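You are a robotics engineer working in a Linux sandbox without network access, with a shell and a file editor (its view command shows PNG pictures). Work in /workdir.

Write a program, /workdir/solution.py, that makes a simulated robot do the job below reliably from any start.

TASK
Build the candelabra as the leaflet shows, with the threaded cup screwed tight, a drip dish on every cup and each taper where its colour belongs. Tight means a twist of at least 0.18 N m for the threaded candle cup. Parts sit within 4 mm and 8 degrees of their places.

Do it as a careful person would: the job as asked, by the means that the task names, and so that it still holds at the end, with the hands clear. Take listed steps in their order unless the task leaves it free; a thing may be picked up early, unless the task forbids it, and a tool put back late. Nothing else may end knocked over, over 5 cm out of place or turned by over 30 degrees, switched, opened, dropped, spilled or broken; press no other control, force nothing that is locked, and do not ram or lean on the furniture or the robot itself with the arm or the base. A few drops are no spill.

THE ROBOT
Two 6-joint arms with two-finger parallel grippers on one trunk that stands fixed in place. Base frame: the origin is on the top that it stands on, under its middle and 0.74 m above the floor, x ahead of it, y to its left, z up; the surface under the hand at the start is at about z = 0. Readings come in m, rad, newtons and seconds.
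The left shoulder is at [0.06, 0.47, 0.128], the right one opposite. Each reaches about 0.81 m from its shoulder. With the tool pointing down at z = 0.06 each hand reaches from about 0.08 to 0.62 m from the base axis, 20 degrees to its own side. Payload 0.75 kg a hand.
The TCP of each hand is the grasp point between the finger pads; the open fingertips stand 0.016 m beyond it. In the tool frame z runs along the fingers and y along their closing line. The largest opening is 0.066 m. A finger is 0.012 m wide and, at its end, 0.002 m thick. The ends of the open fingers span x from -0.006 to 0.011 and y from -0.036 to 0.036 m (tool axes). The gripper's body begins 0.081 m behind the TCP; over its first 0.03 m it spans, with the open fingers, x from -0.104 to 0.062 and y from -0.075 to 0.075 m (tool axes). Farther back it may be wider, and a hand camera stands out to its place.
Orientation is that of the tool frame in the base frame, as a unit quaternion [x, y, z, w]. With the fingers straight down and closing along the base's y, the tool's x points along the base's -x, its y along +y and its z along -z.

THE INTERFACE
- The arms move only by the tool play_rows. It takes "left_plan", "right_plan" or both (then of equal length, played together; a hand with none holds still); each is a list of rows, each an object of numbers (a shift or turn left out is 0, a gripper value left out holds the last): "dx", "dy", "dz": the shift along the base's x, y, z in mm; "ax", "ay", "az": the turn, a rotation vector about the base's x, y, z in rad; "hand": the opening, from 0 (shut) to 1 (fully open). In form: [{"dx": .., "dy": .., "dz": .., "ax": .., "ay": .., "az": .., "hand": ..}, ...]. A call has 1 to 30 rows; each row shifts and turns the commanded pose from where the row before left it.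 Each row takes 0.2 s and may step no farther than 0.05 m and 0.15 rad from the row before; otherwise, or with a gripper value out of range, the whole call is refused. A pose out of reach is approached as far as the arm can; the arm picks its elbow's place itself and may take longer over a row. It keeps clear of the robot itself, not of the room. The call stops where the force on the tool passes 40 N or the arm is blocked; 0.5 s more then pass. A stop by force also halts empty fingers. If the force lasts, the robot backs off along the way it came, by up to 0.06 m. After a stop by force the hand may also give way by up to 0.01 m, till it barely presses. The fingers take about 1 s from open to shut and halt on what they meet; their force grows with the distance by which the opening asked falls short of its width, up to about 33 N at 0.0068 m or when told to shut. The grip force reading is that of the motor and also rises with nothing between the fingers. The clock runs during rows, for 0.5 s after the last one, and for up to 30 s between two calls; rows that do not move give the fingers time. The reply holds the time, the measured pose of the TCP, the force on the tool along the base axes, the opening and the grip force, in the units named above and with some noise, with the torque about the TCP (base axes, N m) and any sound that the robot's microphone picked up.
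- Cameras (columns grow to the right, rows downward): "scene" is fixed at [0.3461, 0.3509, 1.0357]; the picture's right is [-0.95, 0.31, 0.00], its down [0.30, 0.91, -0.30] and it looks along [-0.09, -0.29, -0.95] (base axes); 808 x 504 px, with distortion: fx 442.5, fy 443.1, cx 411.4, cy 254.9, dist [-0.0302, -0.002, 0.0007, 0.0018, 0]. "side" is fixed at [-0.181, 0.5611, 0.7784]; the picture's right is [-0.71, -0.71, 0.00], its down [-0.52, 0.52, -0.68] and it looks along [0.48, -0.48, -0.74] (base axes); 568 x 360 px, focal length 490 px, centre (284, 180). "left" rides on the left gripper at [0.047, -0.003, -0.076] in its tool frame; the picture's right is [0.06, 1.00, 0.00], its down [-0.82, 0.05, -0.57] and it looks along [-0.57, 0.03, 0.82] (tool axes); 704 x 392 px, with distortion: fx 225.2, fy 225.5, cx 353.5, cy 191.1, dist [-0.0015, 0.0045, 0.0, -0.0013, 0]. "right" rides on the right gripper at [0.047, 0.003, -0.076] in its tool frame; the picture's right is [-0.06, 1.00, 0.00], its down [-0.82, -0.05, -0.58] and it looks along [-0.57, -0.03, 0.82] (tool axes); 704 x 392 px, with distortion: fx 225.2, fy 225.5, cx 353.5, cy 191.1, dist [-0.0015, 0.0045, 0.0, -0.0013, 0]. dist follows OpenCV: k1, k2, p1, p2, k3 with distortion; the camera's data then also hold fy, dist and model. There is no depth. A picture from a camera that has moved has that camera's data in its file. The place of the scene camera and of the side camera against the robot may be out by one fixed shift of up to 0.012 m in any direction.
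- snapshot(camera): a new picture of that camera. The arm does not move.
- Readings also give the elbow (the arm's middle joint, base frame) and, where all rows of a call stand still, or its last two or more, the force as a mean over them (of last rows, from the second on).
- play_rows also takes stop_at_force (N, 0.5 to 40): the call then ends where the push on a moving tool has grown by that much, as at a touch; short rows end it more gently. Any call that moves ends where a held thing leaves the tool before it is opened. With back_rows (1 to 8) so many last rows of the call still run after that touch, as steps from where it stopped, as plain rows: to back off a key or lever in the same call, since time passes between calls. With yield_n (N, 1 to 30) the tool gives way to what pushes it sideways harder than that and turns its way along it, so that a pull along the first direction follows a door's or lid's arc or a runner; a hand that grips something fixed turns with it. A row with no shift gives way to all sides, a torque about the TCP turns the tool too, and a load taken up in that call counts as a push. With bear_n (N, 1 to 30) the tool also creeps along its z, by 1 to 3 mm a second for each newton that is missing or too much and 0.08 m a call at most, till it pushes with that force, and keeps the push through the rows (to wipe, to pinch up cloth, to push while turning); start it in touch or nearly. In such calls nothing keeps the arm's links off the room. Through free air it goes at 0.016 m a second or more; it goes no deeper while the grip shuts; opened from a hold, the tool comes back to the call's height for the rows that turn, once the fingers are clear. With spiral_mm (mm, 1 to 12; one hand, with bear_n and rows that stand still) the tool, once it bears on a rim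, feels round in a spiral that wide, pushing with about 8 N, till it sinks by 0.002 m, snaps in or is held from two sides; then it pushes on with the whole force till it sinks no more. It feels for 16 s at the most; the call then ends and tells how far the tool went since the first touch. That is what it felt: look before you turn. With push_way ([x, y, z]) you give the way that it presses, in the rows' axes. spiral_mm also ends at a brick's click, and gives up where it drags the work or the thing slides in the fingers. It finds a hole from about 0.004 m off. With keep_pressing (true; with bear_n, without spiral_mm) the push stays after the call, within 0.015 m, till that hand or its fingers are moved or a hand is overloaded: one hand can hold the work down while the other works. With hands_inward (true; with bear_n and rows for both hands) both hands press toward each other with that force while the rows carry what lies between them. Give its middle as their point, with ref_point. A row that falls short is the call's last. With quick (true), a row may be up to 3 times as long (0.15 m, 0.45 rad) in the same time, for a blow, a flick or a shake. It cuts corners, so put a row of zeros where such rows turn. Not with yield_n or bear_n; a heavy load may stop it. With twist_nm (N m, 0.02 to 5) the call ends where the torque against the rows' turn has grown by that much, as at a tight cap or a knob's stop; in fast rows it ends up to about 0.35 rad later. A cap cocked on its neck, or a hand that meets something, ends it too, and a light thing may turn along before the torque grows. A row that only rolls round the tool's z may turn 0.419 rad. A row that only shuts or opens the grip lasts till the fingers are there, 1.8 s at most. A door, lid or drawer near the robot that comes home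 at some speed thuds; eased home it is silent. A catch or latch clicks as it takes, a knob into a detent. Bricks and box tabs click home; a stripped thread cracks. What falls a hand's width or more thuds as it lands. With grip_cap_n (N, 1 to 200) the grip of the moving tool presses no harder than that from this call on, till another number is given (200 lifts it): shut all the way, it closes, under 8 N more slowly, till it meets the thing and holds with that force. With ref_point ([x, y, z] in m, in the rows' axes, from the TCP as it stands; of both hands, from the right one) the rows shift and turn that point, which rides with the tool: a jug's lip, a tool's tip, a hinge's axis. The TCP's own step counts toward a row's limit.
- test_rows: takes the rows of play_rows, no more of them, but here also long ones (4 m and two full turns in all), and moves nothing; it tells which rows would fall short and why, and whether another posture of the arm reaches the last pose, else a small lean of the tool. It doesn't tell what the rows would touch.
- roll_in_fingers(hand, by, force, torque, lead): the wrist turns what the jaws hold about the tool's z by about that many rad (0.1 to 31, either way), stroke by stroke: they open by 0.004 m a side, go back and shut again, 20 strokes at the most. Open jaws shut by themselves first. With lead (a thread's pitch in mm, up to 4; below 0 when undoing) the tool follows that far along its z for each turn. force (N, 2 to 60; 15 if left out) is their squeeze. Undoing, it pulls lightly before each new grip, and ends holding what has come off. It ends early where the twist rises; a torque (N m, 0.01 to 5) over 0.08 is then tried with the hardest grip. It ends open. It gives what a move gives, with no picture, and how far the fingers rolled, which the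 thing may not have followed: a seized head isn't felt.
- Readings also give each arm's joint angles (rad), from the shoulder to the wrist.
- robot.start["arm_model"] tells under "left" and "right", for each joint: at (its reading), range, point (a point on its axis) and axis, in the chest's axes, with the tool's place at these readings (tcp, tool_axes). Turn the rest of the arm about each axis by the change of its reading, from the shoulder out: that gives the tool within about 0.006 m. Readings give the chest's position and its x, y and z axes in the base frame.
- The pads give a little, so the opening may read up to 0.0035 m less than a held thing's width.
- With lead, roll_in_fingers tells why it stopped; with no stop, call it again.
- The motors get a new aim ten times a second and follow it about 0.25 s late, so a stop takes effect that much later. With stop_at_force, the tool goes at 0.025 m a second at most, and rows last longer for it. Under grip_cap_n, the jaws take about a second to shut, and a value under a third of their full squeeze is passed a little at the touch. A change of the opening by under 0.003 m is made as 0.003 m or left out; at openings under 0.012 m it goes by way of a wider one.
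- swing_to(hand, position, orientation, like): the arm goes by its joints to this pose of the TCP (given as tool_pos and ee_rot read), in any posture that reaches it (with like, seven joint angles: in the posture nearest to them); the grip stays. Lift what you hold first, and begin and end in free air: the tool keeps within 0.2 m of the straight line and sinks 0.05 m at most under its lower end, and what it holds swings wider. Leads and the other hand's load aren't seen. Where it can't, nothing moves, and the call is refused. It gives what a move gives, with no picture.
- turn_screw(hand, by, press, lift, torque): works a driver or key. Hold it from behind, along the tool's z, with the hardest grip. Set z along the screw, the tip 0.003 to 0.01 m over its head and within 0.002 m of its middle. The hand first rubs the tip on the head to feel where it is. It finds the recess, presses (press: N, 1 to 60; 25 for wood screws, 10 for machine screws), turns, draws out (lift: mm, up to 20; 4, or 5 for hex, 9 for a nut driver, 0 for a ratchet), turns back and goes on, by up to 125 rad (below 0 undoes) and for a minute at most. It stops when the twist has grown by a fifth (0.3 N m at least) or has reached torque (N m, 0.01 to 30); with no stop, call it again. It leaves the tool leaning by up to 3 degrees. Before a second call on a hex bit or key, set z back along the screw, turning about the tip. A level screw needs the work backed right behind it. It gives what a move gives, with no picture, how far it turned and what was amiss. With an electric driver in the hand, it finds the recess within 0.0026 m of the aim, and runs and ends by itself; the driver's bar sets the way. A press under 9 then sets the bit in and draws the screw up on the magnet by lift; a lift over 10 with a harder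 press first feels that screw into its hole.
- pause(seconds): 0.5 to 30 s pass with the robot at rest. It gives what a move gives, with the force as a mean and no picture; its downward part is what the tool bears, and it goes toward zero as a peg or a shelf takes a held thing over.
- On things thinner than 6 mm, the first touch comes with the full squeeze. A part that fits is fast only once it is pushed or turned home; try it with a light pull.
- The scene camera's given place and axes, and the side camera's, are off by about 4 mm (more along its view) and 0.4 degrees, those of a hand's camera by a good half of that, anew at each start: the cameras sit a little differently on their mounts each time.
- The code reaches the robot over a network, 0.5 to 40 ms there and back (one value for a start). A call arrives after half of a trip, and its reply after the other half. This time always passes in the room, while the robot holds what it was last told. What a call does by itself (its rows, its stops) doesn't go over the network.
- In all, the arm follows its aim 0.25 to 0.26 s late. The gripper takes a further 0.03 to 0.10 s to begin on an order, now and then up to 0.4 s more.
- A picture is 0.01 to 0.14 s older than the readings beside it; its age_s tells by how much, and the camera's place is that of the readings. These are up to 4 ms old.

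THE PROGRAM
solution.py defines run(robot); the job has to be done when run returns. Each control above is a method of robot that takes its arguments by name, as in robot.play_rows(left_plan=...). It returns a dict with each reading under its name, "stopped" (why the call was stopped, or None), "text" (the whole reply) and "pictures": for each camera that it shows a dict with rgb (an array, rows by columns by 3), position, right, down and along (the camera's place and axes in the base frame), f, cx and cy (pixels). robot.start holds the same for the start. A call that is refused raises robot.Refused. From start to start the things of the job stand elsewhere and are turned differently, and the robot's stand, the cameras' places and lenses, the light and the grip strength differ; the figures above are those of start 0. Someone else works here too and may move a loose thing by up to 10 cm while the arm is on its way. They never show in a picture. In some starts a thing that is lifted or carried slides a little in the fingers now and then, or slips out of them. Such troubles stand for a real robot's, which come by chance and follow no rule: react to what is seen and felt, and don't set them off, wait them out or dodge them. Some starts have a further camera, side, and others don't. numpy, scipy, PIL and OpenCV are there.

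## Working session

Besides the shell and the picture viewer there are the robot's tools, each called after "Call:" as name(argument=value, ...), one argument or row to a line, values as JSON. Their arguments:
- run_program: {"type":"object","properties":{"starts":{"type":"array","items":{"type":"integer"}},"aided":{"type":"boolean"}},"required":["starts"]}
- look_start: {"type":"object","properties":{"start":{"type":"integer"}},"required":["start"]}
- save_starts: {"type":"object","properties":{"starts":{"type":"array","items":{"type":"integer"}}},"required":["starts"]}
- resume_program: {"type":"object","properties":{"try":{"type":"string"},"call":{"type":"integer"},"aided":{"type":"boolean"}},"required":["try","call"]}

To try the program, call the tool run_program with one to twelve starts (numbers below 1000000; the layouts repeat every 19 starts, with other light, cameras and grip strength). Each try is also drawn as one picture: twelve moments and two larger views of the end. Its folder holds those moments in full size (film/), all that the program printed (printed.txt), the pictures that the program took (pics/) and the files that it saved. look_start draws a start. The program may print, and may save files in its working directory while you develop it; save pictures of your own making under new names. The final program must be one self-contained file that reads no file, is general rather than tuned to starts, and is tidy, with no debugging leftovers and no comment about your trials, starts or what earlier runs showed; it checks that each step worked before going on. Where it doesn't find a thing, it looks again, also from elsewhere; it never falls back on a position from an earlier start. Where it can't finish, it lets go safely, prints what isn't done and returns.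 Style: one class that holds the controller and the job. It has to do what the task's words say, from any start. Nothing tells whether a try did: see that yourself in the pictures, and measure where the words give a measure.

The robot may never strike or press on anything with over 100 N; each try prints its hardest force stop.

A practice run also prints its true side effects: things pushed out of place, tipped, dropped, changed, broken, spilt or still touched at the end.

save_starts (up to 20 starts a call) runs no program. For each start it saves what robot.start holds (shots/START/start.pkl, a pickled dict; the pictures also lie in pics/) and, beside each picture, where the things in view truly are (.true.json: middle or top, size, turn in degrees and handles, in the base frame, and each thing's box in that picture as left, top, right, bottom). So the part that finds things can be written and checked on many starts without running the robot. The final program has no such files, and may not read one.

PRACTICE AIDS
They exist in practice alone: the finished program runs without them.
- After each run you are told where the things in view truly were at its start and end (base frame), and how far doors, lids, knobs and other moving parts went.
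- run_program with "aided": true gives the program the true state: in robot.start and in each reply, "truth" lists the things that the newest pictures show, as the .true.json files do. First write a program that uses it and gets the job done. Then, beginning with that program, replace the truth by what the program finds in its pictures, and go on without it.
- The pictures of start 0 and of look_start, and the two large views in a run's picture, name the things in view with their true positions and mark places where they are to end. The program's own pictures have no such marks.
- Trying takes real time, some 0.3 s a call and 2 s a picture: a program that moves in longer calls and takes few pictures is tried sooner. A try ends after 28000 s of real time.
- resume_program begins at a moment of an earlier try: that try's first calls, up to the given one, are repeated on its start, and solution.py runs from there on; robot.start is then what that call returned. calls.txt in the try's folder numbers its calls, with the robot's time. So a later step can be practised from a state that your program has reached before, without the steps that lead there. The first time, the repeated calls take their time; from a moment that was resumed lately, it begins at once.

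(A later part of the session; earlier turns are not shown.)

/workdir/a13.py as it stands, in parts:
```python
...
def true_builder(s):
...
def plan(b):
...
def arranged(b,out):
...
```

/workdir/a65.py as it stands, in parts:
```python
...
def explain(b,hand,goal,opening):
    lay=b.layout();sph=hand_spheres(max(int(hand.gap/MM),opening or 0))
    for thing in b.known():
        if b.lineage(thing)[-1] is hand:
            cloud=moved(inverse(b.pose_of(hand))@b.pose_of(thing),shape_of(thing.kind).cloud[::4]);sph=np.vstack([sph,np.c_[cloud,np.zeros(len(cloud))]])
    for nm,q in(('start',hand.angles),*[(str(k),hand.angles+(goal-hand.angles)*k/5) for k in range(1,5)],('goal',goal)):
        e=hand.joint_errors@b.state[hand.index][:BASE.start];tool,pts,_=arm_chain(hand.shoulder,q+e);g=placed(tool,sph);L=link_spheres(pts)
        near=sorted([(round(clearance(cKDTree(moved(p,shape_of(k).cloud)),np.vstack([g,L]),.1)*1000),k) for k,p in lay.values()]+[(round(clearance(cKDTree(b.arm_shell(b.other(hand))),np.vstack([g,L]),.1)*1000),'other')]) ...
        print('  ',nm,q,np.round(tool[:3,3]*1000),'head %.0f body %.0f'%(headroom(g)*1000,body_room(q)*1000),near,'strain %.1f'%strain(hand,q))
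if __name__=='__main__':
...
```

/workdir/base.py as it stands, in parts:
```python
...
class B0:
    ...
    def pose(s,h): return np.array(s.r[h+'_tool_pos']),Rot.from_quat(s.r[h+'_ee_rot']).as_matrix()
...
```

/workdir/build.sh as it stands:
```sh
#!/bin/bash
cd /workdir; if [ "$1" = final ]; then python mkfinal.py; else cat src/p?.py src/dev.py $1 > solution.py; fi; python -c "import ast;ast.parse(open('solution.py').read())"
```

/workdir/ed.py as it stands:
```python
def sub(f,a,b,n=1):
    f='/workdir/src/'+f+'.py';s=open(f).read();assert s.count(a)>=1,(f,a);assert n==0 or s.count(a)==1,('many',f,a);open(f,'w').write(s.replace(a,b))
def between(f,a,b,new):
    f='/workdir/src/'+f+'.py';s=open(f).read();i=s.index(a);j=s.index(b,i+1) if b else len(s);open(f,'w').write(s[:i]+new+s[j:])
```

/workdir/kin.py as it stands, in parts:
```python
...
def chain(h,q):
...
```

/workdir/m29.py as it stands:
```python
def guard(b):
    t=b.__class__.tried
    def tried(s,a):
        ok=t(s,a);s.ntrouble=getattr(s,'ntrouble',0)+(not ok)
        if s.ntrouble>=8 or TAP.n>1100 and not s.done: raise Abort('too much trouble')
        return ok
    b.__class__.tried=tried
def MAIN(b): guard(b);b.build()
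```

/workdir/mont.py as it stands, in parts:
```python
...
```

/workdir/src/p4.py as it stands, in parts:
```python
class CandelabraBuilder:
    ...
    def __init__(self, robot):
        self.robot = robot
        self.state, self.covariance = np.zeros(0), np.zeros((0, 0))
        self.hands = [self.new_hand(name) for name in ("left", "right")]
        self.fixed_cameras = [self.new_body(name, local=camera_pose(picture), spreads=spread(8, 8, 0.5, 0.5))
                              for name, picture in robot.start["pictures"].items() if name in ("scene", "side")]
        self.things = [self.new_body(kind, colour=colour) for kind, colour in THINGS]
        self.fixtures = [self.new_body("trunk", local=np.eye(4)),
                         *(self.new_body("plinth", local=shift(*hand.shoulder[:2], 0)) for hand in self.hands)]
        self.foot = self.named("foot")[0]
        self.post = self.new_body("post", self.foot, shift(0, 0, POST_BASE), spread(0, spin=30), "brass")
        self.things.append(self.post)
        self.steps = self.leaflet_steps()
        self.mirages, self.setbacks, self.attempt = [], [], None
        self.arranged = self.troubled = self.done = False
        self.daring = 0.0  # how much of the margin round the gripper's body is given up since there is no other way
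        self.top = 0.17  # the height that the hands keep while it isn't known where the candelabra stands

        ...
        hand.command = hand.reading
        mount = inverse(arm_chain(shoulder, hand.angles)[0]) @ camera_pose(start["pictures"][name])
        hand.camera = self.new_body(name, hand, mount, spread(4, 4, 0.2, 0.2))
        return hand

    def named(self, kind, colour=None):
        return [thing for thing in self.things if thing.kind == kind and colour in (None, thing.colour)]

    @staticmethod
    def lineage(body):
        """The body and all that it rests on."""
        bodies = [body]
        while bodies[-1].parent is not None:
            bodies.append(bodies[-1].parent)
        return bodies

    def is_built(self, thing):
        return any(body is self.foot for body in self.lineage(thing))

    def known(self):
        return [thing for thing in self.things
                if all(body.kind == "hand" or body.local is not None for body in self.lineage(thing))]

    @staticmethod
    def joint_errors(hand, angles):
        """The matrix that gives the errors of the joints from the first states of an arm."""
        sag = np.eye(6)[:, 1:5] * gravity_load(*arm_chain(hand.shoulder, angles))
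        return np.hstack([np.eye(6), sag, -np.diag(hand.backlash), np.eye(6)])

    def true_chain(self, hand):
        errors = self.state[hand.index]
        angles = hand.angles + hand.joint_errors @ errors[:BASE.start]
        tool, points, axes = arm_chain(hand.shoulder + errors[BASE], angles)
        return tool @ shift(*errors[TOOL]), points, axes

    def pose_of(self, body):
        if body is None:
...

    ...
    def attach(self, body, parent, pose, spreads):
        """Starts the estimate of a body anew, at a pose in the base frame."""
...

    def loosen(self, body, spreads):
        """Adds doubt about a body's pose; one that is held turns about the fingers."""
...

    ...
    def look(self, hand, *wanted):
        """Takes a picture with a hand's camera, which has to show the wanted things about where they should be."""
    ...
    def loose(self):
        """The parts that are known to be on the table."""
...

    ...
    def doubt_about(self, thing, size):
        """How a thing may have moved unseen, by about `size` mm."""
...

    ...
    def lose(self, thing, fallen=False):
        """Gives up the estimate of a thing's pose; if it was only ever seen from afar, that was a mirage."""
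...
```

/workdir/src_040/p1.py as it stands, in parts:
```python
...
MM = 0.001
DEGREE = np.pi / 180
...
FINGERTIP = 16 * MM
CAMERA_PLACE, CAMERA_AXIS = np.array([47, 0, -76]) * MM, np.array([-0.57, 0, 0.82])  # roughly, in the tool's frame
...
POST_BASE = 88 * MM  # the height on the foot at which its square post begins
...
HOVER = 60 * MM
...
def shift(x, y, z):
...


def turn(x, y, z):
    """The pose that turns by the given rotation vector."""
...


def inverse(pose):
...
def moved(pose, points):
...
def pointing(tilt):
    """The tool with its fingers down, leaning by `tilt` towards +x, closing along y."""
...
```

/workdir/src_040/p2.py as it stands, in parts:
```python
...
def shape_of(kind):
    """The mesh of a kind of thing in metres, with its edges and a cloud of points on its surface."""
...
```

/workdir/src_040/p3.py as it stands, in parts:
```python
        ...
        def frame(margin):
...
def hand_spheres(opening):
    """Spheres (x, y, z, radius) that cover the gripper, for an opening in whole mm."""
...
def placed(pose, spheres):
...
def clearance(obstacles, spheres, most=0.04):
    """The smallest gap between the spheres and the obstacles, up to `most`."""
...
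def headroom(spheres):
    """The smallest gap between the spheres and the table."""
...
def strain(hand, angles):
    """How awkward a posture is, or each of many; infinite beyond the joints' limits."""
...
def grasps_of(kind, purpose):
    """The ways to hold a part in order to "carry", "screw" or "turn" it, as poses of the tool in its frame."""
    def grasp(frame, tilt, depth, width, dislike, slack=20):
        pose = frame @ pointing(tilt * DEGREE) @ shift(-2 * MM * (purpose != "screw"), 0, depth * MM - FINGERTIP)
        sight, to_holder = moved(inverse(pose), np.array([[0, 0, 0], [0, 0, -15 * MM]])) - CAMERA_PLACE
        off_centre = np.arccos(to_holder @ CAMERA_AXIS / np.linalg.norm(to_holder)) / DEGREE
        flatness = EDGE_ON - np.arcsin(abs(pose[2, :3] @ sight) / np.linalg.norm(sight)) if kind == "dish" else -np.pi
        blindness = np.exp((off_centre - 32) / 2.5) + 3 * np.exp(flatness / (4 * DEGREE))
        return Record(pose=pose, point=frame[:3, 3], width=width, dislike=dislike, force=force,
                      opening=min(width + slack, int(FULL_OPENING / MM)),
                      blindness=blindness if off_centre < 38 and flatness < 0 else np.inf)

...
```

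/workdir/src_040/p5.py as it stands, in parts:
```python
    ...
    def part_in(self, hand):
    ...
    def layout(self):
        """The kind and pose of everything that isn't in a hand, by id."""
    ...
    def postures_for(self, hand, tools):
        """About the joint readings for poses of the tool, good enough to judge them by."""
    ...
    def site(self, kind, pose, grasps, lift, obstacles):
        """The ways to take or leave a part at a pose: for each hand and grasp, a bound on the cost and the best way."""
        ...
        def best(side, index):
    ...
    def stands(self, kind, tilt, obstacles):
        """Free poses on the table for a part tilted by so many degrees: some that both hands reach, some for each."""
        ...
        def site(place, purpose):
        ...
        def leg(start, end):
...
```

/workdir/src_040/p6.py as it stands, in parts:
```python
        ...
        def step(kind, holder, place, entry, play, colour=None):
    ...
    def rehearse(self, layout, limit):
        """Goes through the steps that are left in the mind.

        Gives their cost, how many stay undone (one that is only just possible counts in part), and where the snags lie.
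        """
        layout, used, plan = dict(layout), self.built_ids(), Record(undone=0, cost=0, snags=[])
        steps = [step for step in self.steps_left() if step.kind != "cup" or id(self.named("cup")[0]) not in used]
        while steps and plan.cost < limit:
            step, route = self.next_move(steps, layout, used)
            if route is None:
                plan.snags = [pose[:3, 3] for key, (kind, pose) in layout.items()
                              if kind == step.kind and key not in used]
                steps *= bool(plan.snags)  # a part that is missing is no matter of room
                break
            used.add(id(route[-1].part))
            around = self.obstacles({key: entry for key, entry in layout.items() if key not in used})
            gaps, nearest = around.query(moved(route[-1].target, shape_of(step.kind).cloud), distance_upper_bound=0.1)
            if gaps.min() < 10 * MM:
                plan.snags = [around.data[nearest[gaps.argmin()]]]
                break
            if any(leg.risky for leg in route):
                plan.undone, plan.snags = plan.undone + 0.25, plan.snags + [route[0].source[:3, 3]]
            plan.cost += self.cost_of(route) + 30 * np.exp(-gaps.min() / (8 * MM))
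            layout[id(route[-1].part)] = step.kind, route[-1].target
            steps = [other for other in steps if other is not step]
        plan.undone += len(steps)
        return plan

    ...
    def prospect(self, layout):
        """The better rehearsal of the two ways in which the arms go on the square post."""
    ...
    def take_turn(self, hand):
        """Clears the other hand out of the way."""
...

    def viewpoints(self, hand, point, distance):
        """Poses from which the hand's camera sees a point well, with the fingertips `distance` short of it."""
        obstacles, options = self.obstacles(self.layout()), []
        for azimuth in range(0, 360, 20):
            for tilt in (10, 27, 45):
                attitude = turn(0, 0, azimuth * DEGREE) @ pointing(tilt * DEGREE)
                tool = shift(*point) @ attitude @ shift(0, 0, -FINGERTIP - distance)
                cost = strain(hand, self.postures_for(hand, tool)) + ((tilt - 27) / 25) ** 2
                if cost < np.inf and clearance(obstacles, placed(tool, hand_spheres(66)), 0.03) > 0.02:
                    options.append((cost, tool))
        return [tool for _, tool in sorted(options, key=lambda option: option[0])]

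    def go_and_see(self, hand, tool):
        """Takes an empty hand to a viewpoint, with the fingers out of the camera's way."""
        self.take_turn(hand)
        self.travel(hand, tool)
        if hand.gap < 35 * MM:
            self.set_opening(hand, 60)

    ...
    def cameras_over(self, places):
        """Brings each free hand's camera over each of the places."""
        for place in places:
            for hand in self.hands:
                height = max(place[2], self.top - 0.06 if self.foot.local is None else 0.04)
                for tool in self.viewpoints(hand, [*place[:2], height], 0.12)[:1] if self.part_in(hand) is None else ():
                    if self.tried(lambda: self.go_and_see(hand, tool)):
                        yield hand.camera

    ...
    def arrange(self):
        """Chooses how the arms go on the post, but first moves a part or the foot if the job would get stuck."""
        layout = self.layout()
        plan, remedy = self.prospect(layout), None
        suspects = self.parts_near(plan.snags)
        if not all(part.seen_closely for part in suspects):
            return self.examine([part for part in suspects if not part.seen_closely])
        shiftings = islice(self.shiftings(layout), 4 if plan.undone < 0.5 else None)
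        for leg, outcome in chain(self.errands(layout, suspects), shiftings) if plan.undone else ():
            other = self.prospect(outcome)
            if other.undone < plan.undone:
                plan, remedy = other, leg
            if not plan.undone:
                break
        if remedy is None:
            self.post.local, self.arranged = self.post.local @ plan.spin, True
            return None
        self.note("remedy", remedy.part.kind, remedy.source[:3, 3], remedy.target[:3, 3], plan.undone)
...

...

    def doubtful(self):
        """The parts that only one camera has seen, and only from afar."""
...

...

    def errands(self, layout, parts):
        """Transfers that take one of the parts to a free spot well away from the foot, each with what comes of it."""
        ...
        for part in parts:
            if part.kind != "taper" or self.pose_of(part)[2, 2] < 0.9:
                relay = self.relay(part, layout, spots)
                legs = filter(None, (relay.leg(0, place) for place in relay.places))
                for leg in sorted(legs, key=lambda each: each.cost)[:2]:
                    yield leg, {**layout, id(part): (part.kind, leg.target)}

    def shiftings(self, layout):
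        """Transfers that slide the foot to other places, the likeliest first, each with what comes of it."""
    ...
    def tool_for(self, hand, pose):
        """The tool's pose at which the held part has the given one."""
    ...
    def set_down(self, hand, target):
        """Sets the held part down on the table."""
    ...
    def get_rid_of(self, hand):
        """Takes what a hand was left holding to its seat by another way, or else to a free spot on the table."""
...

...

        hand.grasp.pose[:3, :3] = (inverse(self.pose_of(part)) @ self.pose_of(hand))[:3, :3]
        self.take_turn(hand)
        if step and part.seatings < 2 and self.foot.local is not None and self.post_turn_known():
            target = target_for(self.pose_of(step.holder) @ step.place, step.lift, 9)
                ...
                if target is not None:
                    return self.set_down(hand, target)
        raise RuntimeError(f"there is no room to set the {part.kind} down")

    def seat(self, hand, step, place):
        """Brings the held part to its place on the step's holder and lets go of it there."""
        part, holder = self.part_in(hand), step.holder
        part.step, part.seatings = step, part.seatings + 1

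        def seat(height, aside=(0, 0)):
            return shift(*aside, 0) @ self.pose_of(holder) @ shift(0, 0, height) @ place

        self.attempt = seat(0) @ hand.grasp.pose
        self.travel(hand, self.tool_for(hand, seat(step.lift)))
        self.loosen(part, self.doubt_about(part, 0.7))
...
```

```bash
cd /workdir; cat a13.py; cat c1.py; cat src/dev.py; ls runs | tail -30
```

```text
from dv import *
LEAF=pickle.load(open('leaf.pkl','rb'))
def true_builder(s):
    d=pickle.load(open(f'shots/{s}/start.pkl','rb'));b=CandelabraBuilder(Record(start=d));T=truth(s)
    for th in b.things:
        c=[t for t in T if t['name']==tname(th)]
        if not c: continue
        t=c[0];T.remove(t);P=turn(0,0,t['yaw']*DEGREE)@(turn(0,-np.pi/2,0) if t['tilt']>45 else np.eye(4));P[:3,3]=t['centre']-P[:3,2]*t['size'][2]/2
        if th.kind=='taper':
            P[2,3]=.008
            if th.colour=='cream': b.attach(b.named('rack')[0],None,shift(0,0,-.008)@P,np.zeros(6))
        b.attach(th,None,P,np.zeros(6))
    if s in LEAF: b.attach(b.named('leaflet')[0],None,LEAF[s],np.zeros(6))
    return b
def plan(b):
    L=b.layout();used=b.built_ids();out=[];steps=b.steps_left()
    while steps:
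        t0=time.time();st,r=b.next_move(steps,L,used);steps=[x for x in steps if x is not st]
        p=r[-1].part if r else [p for p in b.named(st.kind,st.colour) if id(p) not in used][0]
        P=L[id(st.holder)][1]@st.place;used.add(id(p));room=b.obstacles({k:e for k,e in L.items() if k not in used}).query(moved(P,shape_of(st.kind).cloud))[0].min()
        out.append((st.colour or st.kind)[:2]+':'+('+'.join('%s%.0f/%.1f'%(l.hand.name[0],np.degrees(np.arccos(-l.grasp.pose[2,2]))*-np.sign(l.grasp.pose[2,0]),l.cost) for l in r) if r else 'XXXX%s'%L[id(p)][1][:2,3])+('(room%.0f)'%(room*1e3) if room<.02 else '')+('[%.0fs]'%(time.time()-t0) if time.time()-t0>3 else ''))
        L[id(p)]=(st.kind,P)
    return ' '.join(out)
def arranged(b,out):
    for t in b.things: t.seen_closely=True
    b.note=lambda *v:out.append('%s q%.0f u%.2f %.0f;'%(np.round(v[1]*100).tolist(),*v[2:]) if v[0]=='prospect' else 'REMEDY %s %s->%s'%(v[1],np.round(v[2][:2]*100).tolist(),np.round(v[3][:2]*100).tolist()))
    b.drag_foot=b.carry_out=lambda l:b.attach(l.part,None,l.target,np.zeros(6))
    for i in range(5):
        if not b.arranged: b.arrange()
if __name__=='__main__':
  for s in eval(sys.argv[1]):
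    b=true_builder(s);out=[];t0=time.time();arranged(b,out)
    print(s,' '.join(out),'%.0fs\n    '%(time.time()-t0),plan(b),flush=True)
from a13 import *
d=pickle.load(open('runs/039_start108/end.pkl','rb'));b=CandelabraBuilder.__new__(CandelabraBuilder);b.__dict__.update(d)
F=b.pose_of(b.foot);print(F[:3,3]);b.attach(b.foot,None,shift(*np.array([.327,.077,0])-F[:3,3]*[1,1,0])@F,np.zeros(6))
print([ (t.colour,b.pose_of(t)[:3,3].round(3)) for t in b.named('taper')])
R=b.named('rack')[0];print(b.pose_of(R))
c=b.named('taper','cream')[0];b.attach(c,None,shift(.39,-.137,.008),np.zeros(6));b.steps[-1].part=None
P=b.pose_of(R);b.attach(R,None,shift(.39-P[0,3],-.137-P[1,3],0)@P,np.zeros(6))
b.setbacks=[]
for dx,dy in ((0,0),(.003,0),(-.003,0),(0,.003),(0,-.003)):
  b.attach(c,None,shift(.39+dx,-.137+dy,.008),np.zeros(6))
  t0=time.time();st,r=b.next_move(b.steps_left(),b.layout(),b.built_ids())
  print(dx,dy,r and [(l.hand.name,round(l.cost,1),np.degrees(np.arccos(-l.take[2,2])).round()) for l in r],time.time()-t0)


# ---- development tail
import pickle, time, traceback, os
def fmt(v):
    if isinstance(v,np.ndarray) and v.shape==(6,): return '[%.1f %.1f %.1f | %.1f %.1f %.1f]'%(*(v[:3]*1000),*np.degrees(v[3:]))
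    if isinstance(v,np.ndarray): return str(np.round(v,3).tolist())
    return '%.2f'%v if isinstance(v,float) else str(v)
class Abort(BaseException): pass
LOG=open('log.txt','w');RESUME=None
class Tap:
    def __init__(s,robot): s.r=robot;s.start=robot.start;s.n=0;s.t=0;s.Refused=robot.Refused;s.calls=[];s.last=None
    def __getattr__(s,name):
        def call(**kw):
            s.n+=1;r=getattr(s.r,name)(**kw);s.t=r.get('time_s',s.t);s.last=r
            s.calls.append((s.n,name,kw,{k:v for k,v in r.items() if k!='pictures'}))
            return r
        return call
def say(*v):
    LOG.write('%d %.0fs '%(TAP.n,TAP.t)+' '.join(map(fmt,v))+'\n');LOG.flush()
class Dev(CandelabraBuilder):
    def note(s,*v):
        s.flush();say(*v)
        if v[0]=='TROUBLE' and not isinstance(v[1],RuntimeError): say(traceback.format_exc());print('EXC',traceback.format_exc()[-500:])
    def dump(s): return {k:x for k,x in s.__dict__.items() if k not in('robot','pending')}
    def view_of(s,camera):
        s.flush();v=super().view_of(camera);pic=dict(TAP.last['pictures'][camera.kind]);pic['rgb']=cv2.imencode('.png',pic['rgb'])[1]
        pickle.dump((s.dump(),camera,pic,TAP.last.get('truth')),open('look%03d.pkl'%TAP.n,'wb'));s.pending=(TAP.n,v,TAP.last.get('truth'));return v
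    def flush(s):
        if not getattr(s,'pending',None): return
        n,v,T=s.pending;s.pending=None
        LOG.write('   look %d %s: '%(n,v.camera.kind)+' '.join('%s%s%.0f'%(t.kind[:3],'+' if v.fits[id(t)].good else '!',v.fits[id(t)].agreement*100) for t in s.things if v.fits.get(id(t)))+(' MISSING '+','.join(t.kind for t in s.missing()) if s.missing() else '')+'\n')
    def play(s,*a,**k): s.flush();return super().play(*a,**k)
    def advance(s):
        pickle.dump(s.dump(),open('chk%03d.pkl'%TAP.n,'wb'));say('CHK');return super().advance()
def run(robot):
    global TAP
    TAP=Tap(robot);t0=time.time();c0=time.process_time()
    try:
        if RESUME:
            b=Dev.__new__(Dev);d=pickle.load(open(RESUME[0],'rb'));b.__dict__.update(d[0] if isinstance(d,tuple) else d);b.robot=TAP;TAP.n=RESUME[1];b.survey=lambda:None
            del b.survey;AGAIN(b)
        else: b=Dev(TAP);MAIN(b)
        b.flush()
    except (Exception,Abort): say(traceback.format_exc());print(traceback.format_exc()[-600:])
    pickle.dump(TAP.calls,open('calls.pkl','wb'));pickle.dump(b.dump(),open('end.pkl','wb'))
    say('real %.0f cpu %.0f'%(time.time()-t0,time.process_time()-c0))
def MAIN(b): b.build()
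def AGAIN(b): b.work()
038_start102
038_start103
038_start104
038_start105
038_start106
038_start107
038_start108
038_start109
038_start110
038_start111
039_start102
039_start108
040_start56
040_start57
040_start58
040_start59
040_start60
040_start61
041_start112
041_start113
041_start114
041_start115
041_start116
041_start117
041_start118
041_start119
041_start120
041_start121
041_start122
041_start123
```

```bash
cd /workdir; grep -n "\.point\b\|seen_closely" src/p*.py | cut -c1-170; cat runs/041_start120/printed.txt | head -40; cat runs/041_start119/printed.txt | head -12; ls runs/041_start120 | head; grep -n "^def strain" -A14 src/p3.py; grep -n "^GRIPS" -A5 src/p1.py
```

```text
src/p4.py:34:                      last_seen=None, fallen=False, seen_closely=False, witnesses=set(), step=None, seatings=0)
src/p4.py:174:                body.seen_closely |= np.linalg.norm(pose[:3, 3]) < 0.22
src/p4.py:271:            if not self.shows(view, thing) and root.seen_closely and root is not self.foot:
src/p4.py:309:        if not thing.seen_closely:
src/p4.py:315:        thing.parent, thing.local, thing.seen_closely, thing.witnesses = None, None, False, set()
src/p6.py:217:        if not all(part.seen_closely for part in suspects):
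src/p6.py:218:            return self.examine([part for part in suspects if not part.seen_closely])
src/p6.py:243:        return [part for part in self.loose() if not part.seen_closely and len(part.witnesses) < 2]
src/p6.py:255:            part.seen_closely = part.local is not None
src/p6.py:355:        held[1, 3] -= moved(held @ hand.grasp.pose @ inverse(leg.grasp.pose), leg.grasp.point)[1]
Trouble: the fingers missed the cup.
Trouble: the fingers missed the cup.
Trouble: the dish isn't where it was.
Trouble: the dish is out of sight.
Trouble: the dish is out of sight.
Trouble: the dish is out of sight.
Trouble: the dish is out of sight.
Trouble: the dish isn't where it was.
Trouble: the dish is out of sight.
Trouble: the dish is out of sight.
Trouble: the dish is out of sight.
Trouble: the dish is out of sight.
Trouble: the dish is out of sight.
Trouble: the dish is out of sight.
Trouble: the dish is out of sight.
Trouble: the dish is out of sight.
Trouble: the dish is out of sight.
Trouble: the dish is out of sight.
Trouble: the dish is out of sight.
Trouble: the dish is out of sight.
Trouble: the dish is out of sight.
Trouble: the dish is out of sight.
Not done: dish, dish, blue taper, blue taper, pink taper, pink taper, cream taper.
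Trouble: the foot isn't where it was.
Trouble: the fingers missed the cup.
Trouble: the dish has turned in the fingers.
Trouble: there is no room to set the dish down.
Trouble: there is no room to set the dish down.
Trouble: there is no room to set the dish down.
Trouble: there is no room to set the dish down.
Trouble: there is no room to set the dish down.
Trouble: there is no room to set the dish down.
Trouble: there is no room to set the dish down.
Trouble: there is no room to set the dish down.
Trouble: there is no room to set the dish down.
calls.txt
film
film.png
pics
printed.txt
solution.py
145:def strain(hand, angles):
146-    """How awkward a posture is, or each of many; infinite beyond the joints' limits."""
147-    angles = angles * [-np.sign(hand.shoulder[1]), 1, 1, 1, 1, 1]
148-    margins, room = np.minimum(angles - JOINT_LOW, JOINT_HIGH - angles), body_room(angles) - 0.015
149-    cost = np.exp(-np.abs(margins) / [0.08, 0.2, 0.2, 0.2, 0.2, 0.2]) + [0, 0, 0, 0.15, 0, 0.08] * angles ** 2
150-    beyond = np.minimum(margins.min(axis=-1), room) < 0
151-    return np.where(beyond, np.inf, cost.sum(axis=-1) + np.exp(-np.abs(room) / 0.02))
152-
153-
154-def rows_between(before, after):
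155-    """Enough rows for a move of the joints, or for each of many, that no row is too long or turns too far."""
156-    step = after - before
157-    return np.maximum(np.linalg.norm(step * [0.65, 0.65, 0.5, 0.15, 0.2, 0], axis=-1) / 0.04,
158-                      np.linalg.norm(step, axis=-1) / 0.095)
159-
75:GRIPS = {"foot": (40, (62,), 8, 8), "long arm": (36, (11,), 7, 7), "short arm": (36, (11,), 7, 7),
76-         "bead": (39, (12,), 8, 11), "collar": (43, (6.5,), 3.5, 3.5), "cup": (27, (37,), 9, 11),
77-         "dish": (53, (7.5,), 3.5, 3.5), "taper": (19, (62, 48, 80, 100), 14, 6)}
78-GRIP_FORCE, HARDEST_GRIP = 20, 200
79-HOVER = 60 * MM
80-AMPLE_ROOM = 35 * MM  # with so much round it, an arm goes at full speed
```

```bash
cd /workdir; cat > e_41.py <<'EOF'
from ed import *
sub('p3','''        return Record(pose=pose, point=frame[:3, 3], width=width, dislike=dislike, force=force,
''','''        return Record(pose=pose, pivot=(inverse(pose) @ frame)[:3, 3], width=width, dislike=dislike, force=force,
''')
sub('p6','''        held[1, 3] -= moved(held @ hand.grasp.pose @ inverse(leg.grasp.pose), leg.grasp.point)[1]
''','''        held[1, 3] -= moved(held @ hand.grasp.pose, hand.grasp.pivot)[1]
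''')
sub('p6','''        hand.grasp.pose[:3, :3] = (inverse(self.pose_of(part)) @ self.pose_of(hand))[:3, :3]
        self.take_turn(hand)
''','''        pivot = moved(hand.grasp.pose, hand.grasp.pivot)  # the part may have swung round it
        hand.grasp.pose[:3, :3] = (inverse(self.pose_of(part)) @ self.pose_of(hand))[:3, :3]
        hand.grasp.pose[:3, 3] += pivot - moved(hand.grasp.pose, hand.grasp.pivot)
        self.take_turn(hand)
''')
sub('p6','''                    return self.set_down(hand, target)
        raise RuntimeError(f"there is no room to set the {part.kind} down")
''','''                    return self.set_down(hand, target)
        return self.set_down(hand, self.any_rest(hand, obstacles))

    def any_rest(self, hand, obstacles):
        """A pose just on the table for a part that is held too awkwardly to be set down in one of its proper rests."""
        part = self.part_in(hand)
        held = inverse(self.pose_of(hand)) @ self.pose_of(part)
        lowest_of = np.vstack([moved(held, shape_of(part.kind).vertices), [0, 0, FINGERTIP + 2 * MM]])
        for stand in self.stands(part.kind, 0, obstacles):
            for tool in self.viewpoints(hand, stand[:3, 3], 0.03)[:1]:
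                return shift(0, 0, -moved(tool, lowest_of)[:, 2].min()) @ tool @ held
        raise RuntimeError(f"there is no room to set the {part.kind} down")
''')
between('p6','    def viewpoints(self','    def go_and_see','''    def viewpoints(self, hand, point, distance, raised=0.0):
        """Poses from which the hand's camera sees a point well: with the fingertips `distance` short, then `raised`."""
        obstacles, options = self.obstacles(self.layout()), []
        for azimuth in range(0, 360, 20):
            for tilt in (10, 27, 45):
                attitude = turn(0, 0, azimuth * DEGREE) @ pointing(tilt * DEGREE)
                tool = shift(0, 0, raised) @ shift(*point) @ attitude @ shift(0, 0, -FINGERTIP - distance)
                cost = strain(hand, self.postures_for(hand, tool)) + ((tilt - 27) / 25) ** 2
                if cost < np.inf and clearance(obstacles, placed(tool, hand_spheres(66)), 0.03) > 0.02:
                    sight = np.linspace(moved(tool, CAMERA_PLACE), point, 40)
                    gap = obstacles.query(sight[np.linalg.norm(sight - point, axis=1) > 0.05])[0].min()
                    options.append((cost + 4 * np.exp(-(gap / 0.015) ** 2), tool))
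        return [tool for _, tool in sorted(options, key=lambda option: option[0])]

''')
sub('p6','''                height = max(place[2], self.top - 0.06 if self.foot.local is None else 0.04)
                for tool in self.viewpoints(hand, [*place[:2], height], 0.12)[:1] if self.part_in(hand) is None else ():
''','''                raised = max((self.top - 0.06 if self.foot.local is None else 0.04) - place[2], 0)
                for tool in self.viewpoints(hand, place, 0.12, raised)[:1] if self.part_in(hand) is None else ():
''')
sub('p6','''        if not all(part.seen_closely for part in suspects):
            return self.examine([part for part in suspects if not part.seen_closely])
''','''        if self.unexamined(suspects):
            return self.examine(self.unexamined(suspects))
''')
between('p6','    def doubtful(self','    def errands','''    @staticmethod
    def unexamined(parts):
        return [part for part in parts if not part.seen_closely and not part.examined]

    def doubtful(self):
        """The parts that only one camera has seen, and only from afar."""
        return [part for part in self.unexamined(self.loose()) if len(part.witnesses) < 2]

    def examine(self, parts):
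        """Makes sure from close by that the parts are where they were seen from afar."""
        for part in parts:
            part.examined, approached = True, False
            for camera in self.cameras_over([self.pose_of(part)[:3, 3]]):
                self.loosen(part, self.doubt_about(part, 3))
                approached, part.seen_closely = True, self.tried(lambda: self.look(camera.parent, part))
                if part.seen_closely or part.local is None:
                    break
            if not approached and len(part.witnesses) < 2:
                self.lose(part)

''')
sub('p4','''                      last_seen=None, fallen=False, seen_closely=False, witnesses=set(), step=None, seatings=0)
''','''                      last_seen=None, fallen=False, seen_closely=False, examined=False, witnesses=set(), step=None,
                      seatings=0)
''')
sub('p4','''        thing.parent, thing.local, thing.seen_closely, thing.witnesses = None, None, False, set()
        self.arranged = False
''','''        thing.parent, thing.local, thing.witnesses = None, None, set()
        thing.seen_closely = thing.examined = self.arranged = False
''')
sub('p6','''        if route is None:
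            self.arranged, self.daring = False, min(self.daring + 1.5 * MM, 6 * MM)
''','''        if route is None:
            for part in self.loose() if self.daring >= MOST_DARING else ():
                if part.kind == step.kind and not part.seen_closely:
                    self.lose(part)
            self.arranged, self.daring = False, min(self.daring + 1.5 * MM, MOST_DARING)
''')
sub('p1','''AMPLE_ROOM = 35 * MM''','''MOST_DARING = 6 * MM  # so much of the margin round the gripper's body may be given up where there is no other way
AMPLE_ROOM = 35 * MM''')
sub('p4','''        self.daring = 0.0  # how much of the margin round the gripper's body is given up since there is no other way
''','''        self.daring = 0.0
''')
EOF
python e_41.py && ./build.sh m29.py && cat dv.py && cat > c9.py <<'EOF'
from a13 import *
b=true_builder(6);o=[];arranged(b,o);print(o)
print(plan(b))
F=b.pose_of(b.foot);print(F[:3,3]);
print([(t.kind,b.pose_of(t)[:2,3].round(3).tolist()) for t in b.known()])
EOF
python c9.py
```

```text
import pickle,json,time,sys,glob
for f in sorted(glob.glob('/workdir/src/p?.py')): pass
exec(compile(''.join(open(f).read() for f in sorted(glob.glob('/workdir/src/p?.py'))),'/workdir/all.py','exec'))
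from truth import truth
from mont import mont
np.set_printoptions(precision=2,suppress=True,linewidth=170)
TN={'foot':'candelabra foot','long arm':'long candelabra arm','short arm':'short candelabra arm','bead':'china bead','collar':'china collar','dish':'drip dish','cup':'threaded candle cup'}
def tname(t): return t.colour+' taper' if t.kind=='taper' else TN.get(t.kind)
def terr(T,thing,pose):
    c=moved(pose,shape_of(thing.kind).middle);d=[np.linalg.norm((c-t['centre'])[:2]) for t in T if t['name']==tname(thing)]
    return min(d)*1000 if d else -1
def overlay(b,view,s=1):
    im=cv2.resize(np.uint8(view.image[:,:,::-1]),None,fx=s,fy=s,interpolation=cv2.INTER_CUBIC);S=b.screens(view);E=inverse(b.pose_of(view.camera))
    for t in b.known()+(view.camera.parent.fingers if view.camera.parent else []):
        P=E@b.pose_of(t);l=contour(view,shape_of(t.kind),P,[f for k,f in S.items() if k!=id(t)]);f=view.fits.get(id(t))
        for x,y in (project(view,moved(P,l.points))+.5)*s-.5: im[int(y+.5):int(y+.5)+1+(s>2),int(x+.5):int(x+.5)+1+(s>2)]=(255,0,0) if f is None else (255,0,255) if f.good else (0,0,255)
    return im
import os
def rundir(r): return sorted(glob.glob(f'/workdir/runs/{r}*'))[0] if not os.path.isdir(str(r)) else r
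def load(run,n,study=True):
    d,cam,pic,T=pickle.load(open(f'{rundir(run)}/look{n:03d}.pkl','rb'));b=CandelabraBuilder.__new__(CandelabraBuilder);b.__dict__.update(d)
    pic['rgb']=cv2.imdecode(pic['rgb'],-1);v=make_view(pic);v.camera=cam;v.fits={};v.rgb=pic['rgb'];v.truth=T
    if study: b.study(v)
    return b,v
def looks(run): return sorted(int(f[f.rindex('look')+4:-4]) for f in glob.glob(rundir(run)+'/look*.pkl'))
def zoom(b,v,point,half,size=300,plain=False,flip=False):
    X=moved(inverse(b.pose_of(v.camera)),np.array(point));c=project(v,X);r=half*v.focal[0]/X[2];s=size/2/r
    im=cv2.warpAffine(v.rgb[:,:,::-1],np.array([[s,0,size/2-c[0]*s],[0,s,size/2-c[1]*s]]),(size,size),flags=cv2.INTER_CUBIC)
    if not plain:
      S=b.screens(v);E=inverse(b.pose_of(v.camera))
      for t in b.known()+(v.camera.parent.fingers if v.camera.parent else []):
        P=E@b.pose_of(t);l=contour(v,shape_of(t.kind),P,[f for k,f in S.items() if k!=id(t)]);f=v.fits.get(id(t))
        for (x,y),rim in zip((project(v,moved(P,l.points))-c)*s+size/2,l.rim):
            if 0<x<size-1 and 0<y<size-1: im[int(y):int(y)+2,int(x):int(x)+2]=(255,255,0) if f is None else ((255,0,255) if rim else (255,0,0)) if f.good else (0,0,255)
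    return im
def mid(b,t): return moved(b.pose_of(t),shape_of(t.kind).middle)
_load=load
def load(run,n,study=True):
    b,v=_load(run,n,False)
    for t in b.things: t.__dict__.setdefault('seen_closely',True);t.__dict__.setdefault('step',None)
    b.__dict__.setdefault('top',.17)
    if study: b.study(v)
    return b,v
_load2=load
def load(run,n,study=True):
    b,v=_load2(run,n,False)
    if 'fixtures' not in b.__dict__: b.fixtures=[b.trunk]
    if study: b.study(v)
    return b,v
_load3=load
def load(run,n,study=True):
    b,v=_load3(run,n,False)
    for t in b.things+b.fixtures+[f for h in b.hands for f in h.fingers]: t.__dict__.setdefault('witnesses',set())
    if study: b.study(v)
    return b,v
['[31.0, -5.0] q0 u0.00 70;', '[31.0, -5.0] q1 u0.00 69;']
lo:l27/3.5 be:l27/1.6 sh:l27/1.7 co:l27/1.3 cu:l-45/1.9+r27/1.7+r0/1.5 di:r15/1.4 di:r15/1.8 di:r15/1.3 di:l40/4.1 di:r0/3.6 bl:r27/3.2 cr:r15/1.5 pi:r27/3.7 bl:r15/0.6 pi:r15/0.3
[ 0.31 -0.05  0.  ]
[('leaflet', [0.517, 0.175]), ('foot', [0.314, -0.048]), ('long arm', [0.157, 0.255]), ('short arm', [0.307, 0.213]), ('cup', [0.392, 0.25]), ('bead', [0.457, 0.31]), ('collar', [0.441, 0.143]), ('taper', [0.458, -0.384]), ('taper', [0.45, -0.228]), ('taper', [0.448, -0.176]), ('taper', [0.456, -0.332]), ('taper', [0.453, -0.28]), ('rack', [0.453, -0.28]), ('dish', [0.312, -0.315]), ('dish', [0.162, -0.063]), ('dish', [0.424, -0.468]), ('dish', [0.227, -0.249]), ('dish', [0.475, -0.102]), ('post', [0.314, -0.048])]
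```

```bash
cd /workdir; cat > c9.py <<'EOF'
from a13 import *
for yaw in (112,22):
    b=true_builder(6)
    for t in b.things: t.seen_closely=True
    b.attach(b.post,b.foot,shift(.315,-.047,POST_BASE)@turn(0,0,yaw*DEGREE),np.zeros(6))
    D=b.named('dish');d=[x for x in D if abs(b.pose_of(x)[0,3]-.475)<.01][0];b.attach(d,None,shift(.42,-.102,0),np.zeros(6))
    others=[x for x in D if x is not d]
    for st in b.steps[:8]:
        p=others.pop() if st.kind=='dish' else b.named(st.kind)[0]
        b.attach(p,st.holder,b.pose_of(st.holder)@st.place,np.zeros(6));st.part=p
    print(yaw,[(t.kind,b.pose_of(t)[:2,3].round(3).tolist()) for t in b.named('dish')])
    for h in b.hands:
        V=b.viewpoints(h,b.pose_of(d)[:3,3],.12,.04)
        for tool in V[:2]:
            cam=moved(tool,CAMERA_PLACE);S=np.linspace(cam,b.pose_of(d)[:3,3],40)[:-8]
            print(h.name,len(V),cam.round(3),b.obstacles(b.layout(),without=d).query(S)[0].min().round(3))
    o=[];t0=time.time();arranged(b,o);print(o,time.time()-t0)
    print(plan(b))
EOF
python c9.py
```

```text
112 [('dish', [0.312, -0.315]), ('dish', [0.241, -0.077]), ('dish', [0.356, -0.149]), ('dish', [0.274, 0.055]), ('dish', [0.42, -0.102])]
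right 14 [ 0.41 -0.18  0.24] 0.03
right 14 [ 0.43 -0.18  0.24] 0.031
['[31.0, -5.0] q0 u6.00 4;'] 10.173808813095093
di:r15/1.7 di:XXXX[ 0.42 -0.1 ] bl:r15/2.3 cr:r15/1.6 pi:r40/4.4 pi:r15/0.5 bl:r15/0.3
22 [('dish', [0.312, -0.315]), ('dish', [0.285, 0.027]), ('dish', [0.213, -0.088]), ('dish', [0.417, -0.006]), ('dish', [0.42, -0.102])]
right 9 [ 0.43 -0.18  0.24] 0.031
right 9 [ 0.46 -0.17  0.24] 0.031
['[31.0, -5.0] q0 u6.00 3;'] 10.265932559967041
di:r15/1.2 di:XXXX[ 0.42 -0.1 ] bl:r27/3.5 cr:r15/1.6 pi:r27/3.7 bl:r15/0.6 pi:r15/0.3
```

```bash
cd /workdir; for s in 115 116 121 112 117; do echo == $s; cat runs/041_start$s/printed.txt; done; cat pm.py; head -5 runs/041_start121/calls.txt; grep -n -i "stop" runs/041_start121/calls.txt | head
```

```text
== 115
Trouble: the cup slipped out of the fingers.
Trouble: the cup slipped out of the fingers.
The candelabra is built.
== 116
Trouble: something is in the left hand's way.
The candelabra is built.
== 121
Trouble: the dish has moved.
Trouble: the right arm was stopped on its way.
Trouble: the right arm was stopped on its way.
The candelabra is built.
== 112
Trouble: the dish isn't where it was.
The candelabra is built.
== 117
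Trouble: the cup has moved.
The candelabra is built.
import sys,os,glob,cv2
from mont import mont
def table(run):
    snaps=[l.split() for l in open(f'runs/{run}/calls.txt') if 'snapshot' in l]
    pics=sorted(p for p in glob.glob(f'runs/{run}/pics/*.png') if not os.path.basename(p).startswith('000'))
    pics.sort(key=lambda p:int(os.path.basename(p).split('_')[0]))
    return snaps,pics
if __name__=='__main__':
    run=sys.argv[1];lo,hi=float(sys.argv[2]),float(sys.argv[3])
    snaps,pics=table(run);print(len(snaps),len(pics))
    ims=[]
    for s,p in zip(snaps,pics):
        if lo<=float(s[1])<=hi:
            im=cv2.imread(p);im=cv2.resize(im,(704,392));cv2.putText(im,f'{s[0]} {s[1]}s {os.path.basename(p)}',(5,25),0,0.8,(0,0,255),2);ims.append(im)
    st=int(sys.argv[6]) if len(sys.argv)>6 else 1
    print(len(ims));mont(ims[::st],'v/m.png',int(sys.argv[4]),float(sys.argv[5]))
1 0.8 s swing_to
2 5.0 s play_rows
3 5.8 s swing_to
4 12.5 s play_rows
5 14.4 s play_rows
```

```bash
cd /workdir; cat > c9.py <<'EOF'
from a13 import *
def state(yaw,n=8):
    b=true_builder(6)
    for t in b.things: t.seen_closely=True
    b.attach(b.post,b.foot,shift(.315,-.047,POST_BASE)@turn(0,0,yaw*DEGREE),np.zeros(6))
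    D=b.named('dish');d=[x for x in D if abs(b.pose_of(x)[0,3]-.475)<.01][0];b.attach(d,None,shift(.42,-.102,0),np.zeros(6))
    others=[x for x in D if x is not d]
    for st in b.steps[:n]:
        p=others.pop() if st.kind=='dish' else b.named(st.kind)[0]
        b.attach(p,st.holder,b.pose_of(st.holder)@st.place,np.zeros(6));st.part=p
    return b,d
def ways(b,d,L):
    o=b.obstacles(L,without=d);out=[]
    for purpose in ('carry','turn'):
        s=b.site('dish',b.pose_of(d),grasps_of('dish',purpose),HOVER,o)
        for side in (0,1):
            for i,g in enumerate(s.grasps):
                w=s.best(side,i)
                if w.cost<np.inf: out.append((purpose,side,i,round(w.cost,1),round(w.room*1e3,1)))
    return out
if __name__=='__main__':
  for yaw in (112,22):
    b,d=state(yaw);L=b.layout()
    for dar in (0,.003,.006,.009,.012):
        b.daring=dar;print(yaw,dar,ways(b,d,L))
    b.daring=0
    T=sorted(b.named('taper'),key=lambda t:-b.pose_of(t)[1,3])
    for k in (1,2):
        print('without',[t.colour for t in T[:k]],ways(b,d,{key:e for key,e in L.items() if key not in map(id,T[:k])}))
EOF
python c9.py; ls runs/041_start120/film | tail -4
```

```text
112 0 []
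112 0.003 []
112 0.006 []
112 0.009 [('carry', 1, 1, np.float64(8.0), np.float64(3.1)), ('carry', 1, 2, np.float64(9.2), np.float64(3.6))]
112 0.012 [('carry', 1, 1, np.float64(5.4), np.float64(5.3)), ('carry', 1, 2, np.float64(5.4), np.float64(6.6))]
without ['blue'] [('carry', 1, 0, np.float64(7.5), np.float64(3.5))]
without ['blue', 'pink'] [('carry', 1, 0, np.float64(7.5), np.float64(3.5)), ('turn', 1, 0, np.float64(6.4), np.float64(4.8)), ('turn', 1, 1, np.float64(6.0), np.float64(4.8)), ('turn', 1, 16, np.float64(5.5), np.float64(4.8)), ('turn', 1, 17, np.float64(5.4), np.float64(4.9))]
22 0 []
22 0.003 []
22 0.006 [('carry', 1, 1, np.float64(8.3), np.float64(4.5)), ('carry', 1, 2, np.float64(4.7), np.float64(5.4))]
22 0.009 [('carry', 1, 1, np.float64(5.5), np.float64(7.5)), ('carry', 1, 2, np.float64(2.6), np.float64(8.4))]
22 0.012 [('carry', 1, 1, np.float64(4.5), np.float64(10.5)), ('carry', 1, 2, np.float64(1.9), np.float64(11.4))]
without ['blue'] [('carry', 1, 0, np.float64(1.3), np.float64(16.7)), ('carry', 1, 2, np.float64(1.7), np.float64(12.4)), ('carry', 1, 3, np.float64(1.9), np.float64(14.0)), ('turn', 1, 0, np.float64(6.8), np.float64(4.3)), ('turn', 1, 1, np.float64(8.4), np.float64(3.3))]
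without ['blue', 'pink'] [('carry', 1, 0, np.float64(1.2), np.float64(17.5)), ('carry', 1, 2, np.float64(1.7), np.float64(12.4)), ('carry', 1, 3, np.float64(1.6), np.float64(16.2)), ('turn', 1, 0, np.float64(5.6), np.float64(5.0)), ('turn', 1, 1, np.float64(3.8), np.float64(6.5)), ('turn', 1, 16, np.float64(2.9), np.float64(7.6)), ('turn', 1, 17, np.float64(2.3), np.float64(9.0))]
08_1205s.png
09_1334s.png
10_1420s.png
11_1502s.png
```

```bash
cd /workdir; cat > e_42.py <<'EOF'
from ed import *
between('p6','''        shiftings = islice(self.shiftings(layout), 4''','''            other = self.prospect(outcome)''','''        tapers = [part for part in suspects if part.kind == "taper" and self.pose_of(part)[2, 2] > 0.9]
        remedies = chain(self.errands(layout, [part for part in suspects if id(part) not in map(id, tapers)]),
                         islice(self.shiftings(layout), 4 if plan.undone < 0.5 else None),
                         self.errands(layout, tapers if self.daring > MOST_DARING / 2 else []))  # they topple easily
        for leg, outcome in remedies if plan.undone else ():
''')
sub('p6','''            if part.kind != "taper" or self.pose_of(part)[2, 2] < 0.9:
                relay = self.relay(part, layout, spots)
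                legs = filter(None, (relay.leg(0, place) for place in relay.places))
                for leg in sorted(legs, key=lambda each: each.cost)[:2]:
                    yield leg, {**layout, id(part): (part.kind, leg.target)}
''','''            relay = self.relay(part, layout, spots)
            legs = filter(None, (relay.leg(0, place) for place in relay.places))
            for leg in sorted(legs, key=lambda each: each.cost)[:2]:
                yield leg, {**layout, id(part): (part.kind, leg.target)}
''')
EOF
python e_42.py && cat > c10.py <<'EOF'
from c9 import *
for yaw in (112,22):
    b,d=state(yaw,9)
    b.daring=.0045;o=[];t0=time.time();arranged(b,o);print(o,time.time()-t0)
    print(plan(b))
EOF
python c10.py; grep -n "class Record" -A6 src/p1.py; grep -n "Record" src/p1.py | head -3
```

```text
['[31.0, -5.0] q0 u6.00 0;', '[31.0, -5.0] q0 u0.00 20;', 'REMEDY taper [45.0, -18.0]->[34.0, -28.0]', '[31.0, -5.0] q0 u0.00 20;'] 17.961484909057617
di:r27/3.1 pi:r27/1.5 cr:r15/1.5 bl:r15/1.4 pi:r15/0.5 bl:r15/0.3
['[31.0, -5.0] q0 u0.25 23;', '[31.0, -5.0] q0 u0.00 20;', 'REMEDY dish [42.0, -10.0]->[32.0, -30.0]', '[31.0, -5.0] q0 u0.00 20;'] 14.231838703155518
di:r15/1.3 bl:r27/3.2 pi:r15/1.5 cr:r15/1.5 bl:r15/0.5 pi:r15/0.3
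9:from types import SimpleNamespace as Record
83:NO_WAY = Record(cost=np.inf)
```

```bash
cd /workdir; python pm.py 041_start120 300 372 3 0.7
```

```text
257 257
8
```

View /workdir/v/m.png

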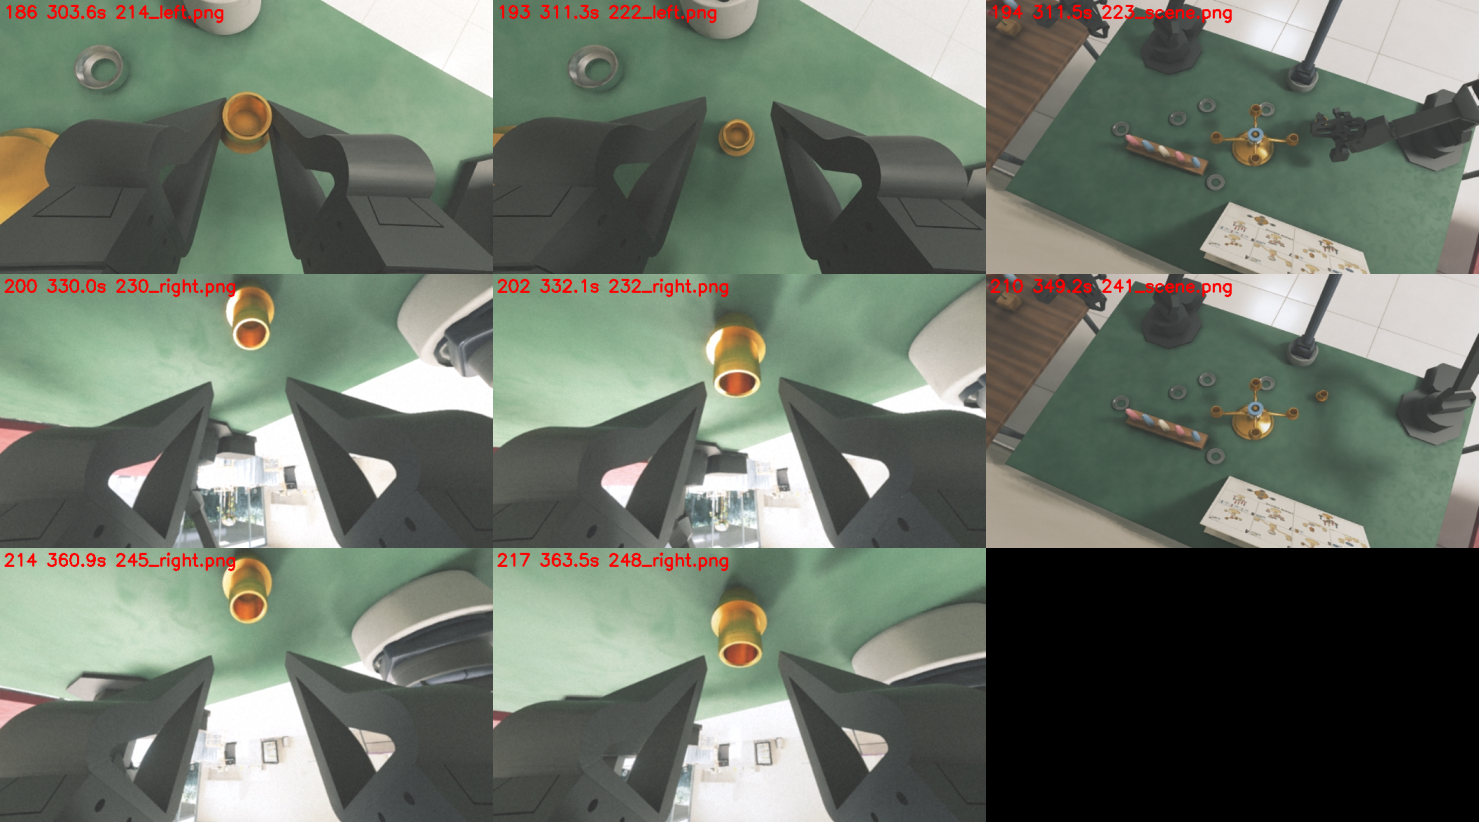

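```bash
cd /workdir; cat > c11.py <<'EOF'
from c9 import *
for tilt,swing in ((46,60),(46,-60),(52,45),(15,-100),(27,0)):
    b,d=state(22,8);h=b.hands[1]
    g=[g for g in grasps_of('dish','carry') if abs(np.degrees(np.arccos(-g.pose[2,2]))-tilt)<1][0]
    h.grasp=Record(**{**vars(g),'pose':g.pose.copy()});h.gap=.053
    P=shift(*g.pivot)@turn(0,swing*DEGREE,0)@shift(*-g.pivot)@inverse(g.pose)
    b.attach(d,h,b.pose_of(h)@P,np.zeros(6));d.step=b.steps[8];d.seatings=1
    b.take_turn=lambda h:None
    def rep(name):
        def f(hand,*a):
            T=a[0] if name=='set_down' else b.pose_of(a[0].holder)@a[1]
            tool=b.tool_for(hand,T)
            print(tilt,swing,name,T[:3,3].round(3),'part tilt %.0f'%np.degrees(np.arccos(T[2,2])),'tool tilt %.0f'%np.degrees(np.arccos(-tool[2,2])),'lowest part %.1f'%(1e3*moved(T,shape_of('dish').vertices)[:,2].min()),'hand %.1f'%(1e3*headroom(placed(tool,hand_spheres(62)))),'strain %.1f'%strain(hand,b.postures_for(hand,tool)))
        return f
    b.set_down=rep('set_down');b.seat=rep('seat')
    t0=time.time();b.get_rid_of(h)
    print('   any_rest:',end='');b.set_down(h,b.any_rest(h,b.obstacles(b.layout())));print('   %.1fs'%(time.time()-t0))
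EOF
python c11.py
```

```text
46 60 set_down [ 0.22 -0.21  0.03] part tilt 90 tool tilt 19 lowest part 0.0 hand 16.4 strain 0.7
   any_rest:46 60 set_down [ 0.23 -0.24  0.03] part tilt 79 tool tilt 27 lowest part -0.0 hand 22.1 strain 0.5
   0.8s
46 -60 seat [ 0.34 -0.12  0.15] part tilt 0 tool tilt 14 lowest part 150.0 hand 153.2 strain 0.3
   any_rest:46 -60 set_down [ 0.23 -0.23  0.02] part tilt 41 tool tilt 27 lowest part 0.0 hand 17.5 strain 0.5
   0.2s
52 45 set_down [ 0.22 -0.21  0.03] part tilt 90 tool tilt 12 lowest part 0.0 hand 17.3 strain 0.6
   any_rest:52 45 set_down [ 0.23 -0.24  0.03] part tilt 70 tool tilt 27 lowest part 0.0 hand 22.1 strain 0.5
   0.5s
15 -100 set_down [ 0.22 -0.21  0.03] part tilt 90 tool tilt 5 lowest part -0.0 hand 23.1 strain 0.2
   any_rest:15 -100 set_down [ 0.23 -0.23  0.03] part tilt 112 tool tilt 27 lowest part -0.0 hand 20.5 strain 0.5
   0.6s
27 0 seat [ 0.34 -0.12  0.15] part tilt 0 tool tilt 27 lowest part 150.0 hand 151.6 strain 0.1
   any_rest:27 0 set_down [ 0.23 -0.23  0.  ] part tilt nan tool tilt 27 lowest part 0.0 hand 1.6 strain 0.6
   0.2s/workdir/c11.py:13: RuntimeWarning: invalid value encountered in arccos
  print(tilt,swing,name,T[:3,3].round(3),'part tilt %.0f'%np.degrees(np.arccos(T[2,2])),'tool tilt %.0f'%np.degrees(np.arccos(-tool[2,2])),'lowest part %.1f'%(1e3*moved(T,shape_of('dish').vertices)[:,2].min()),'hand %.1f'%(1e3*headroom(placed(tool,hand_spheres(62)))),'strain %.1f'%strain(hand,b.postures_for(hand,tool)))
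```

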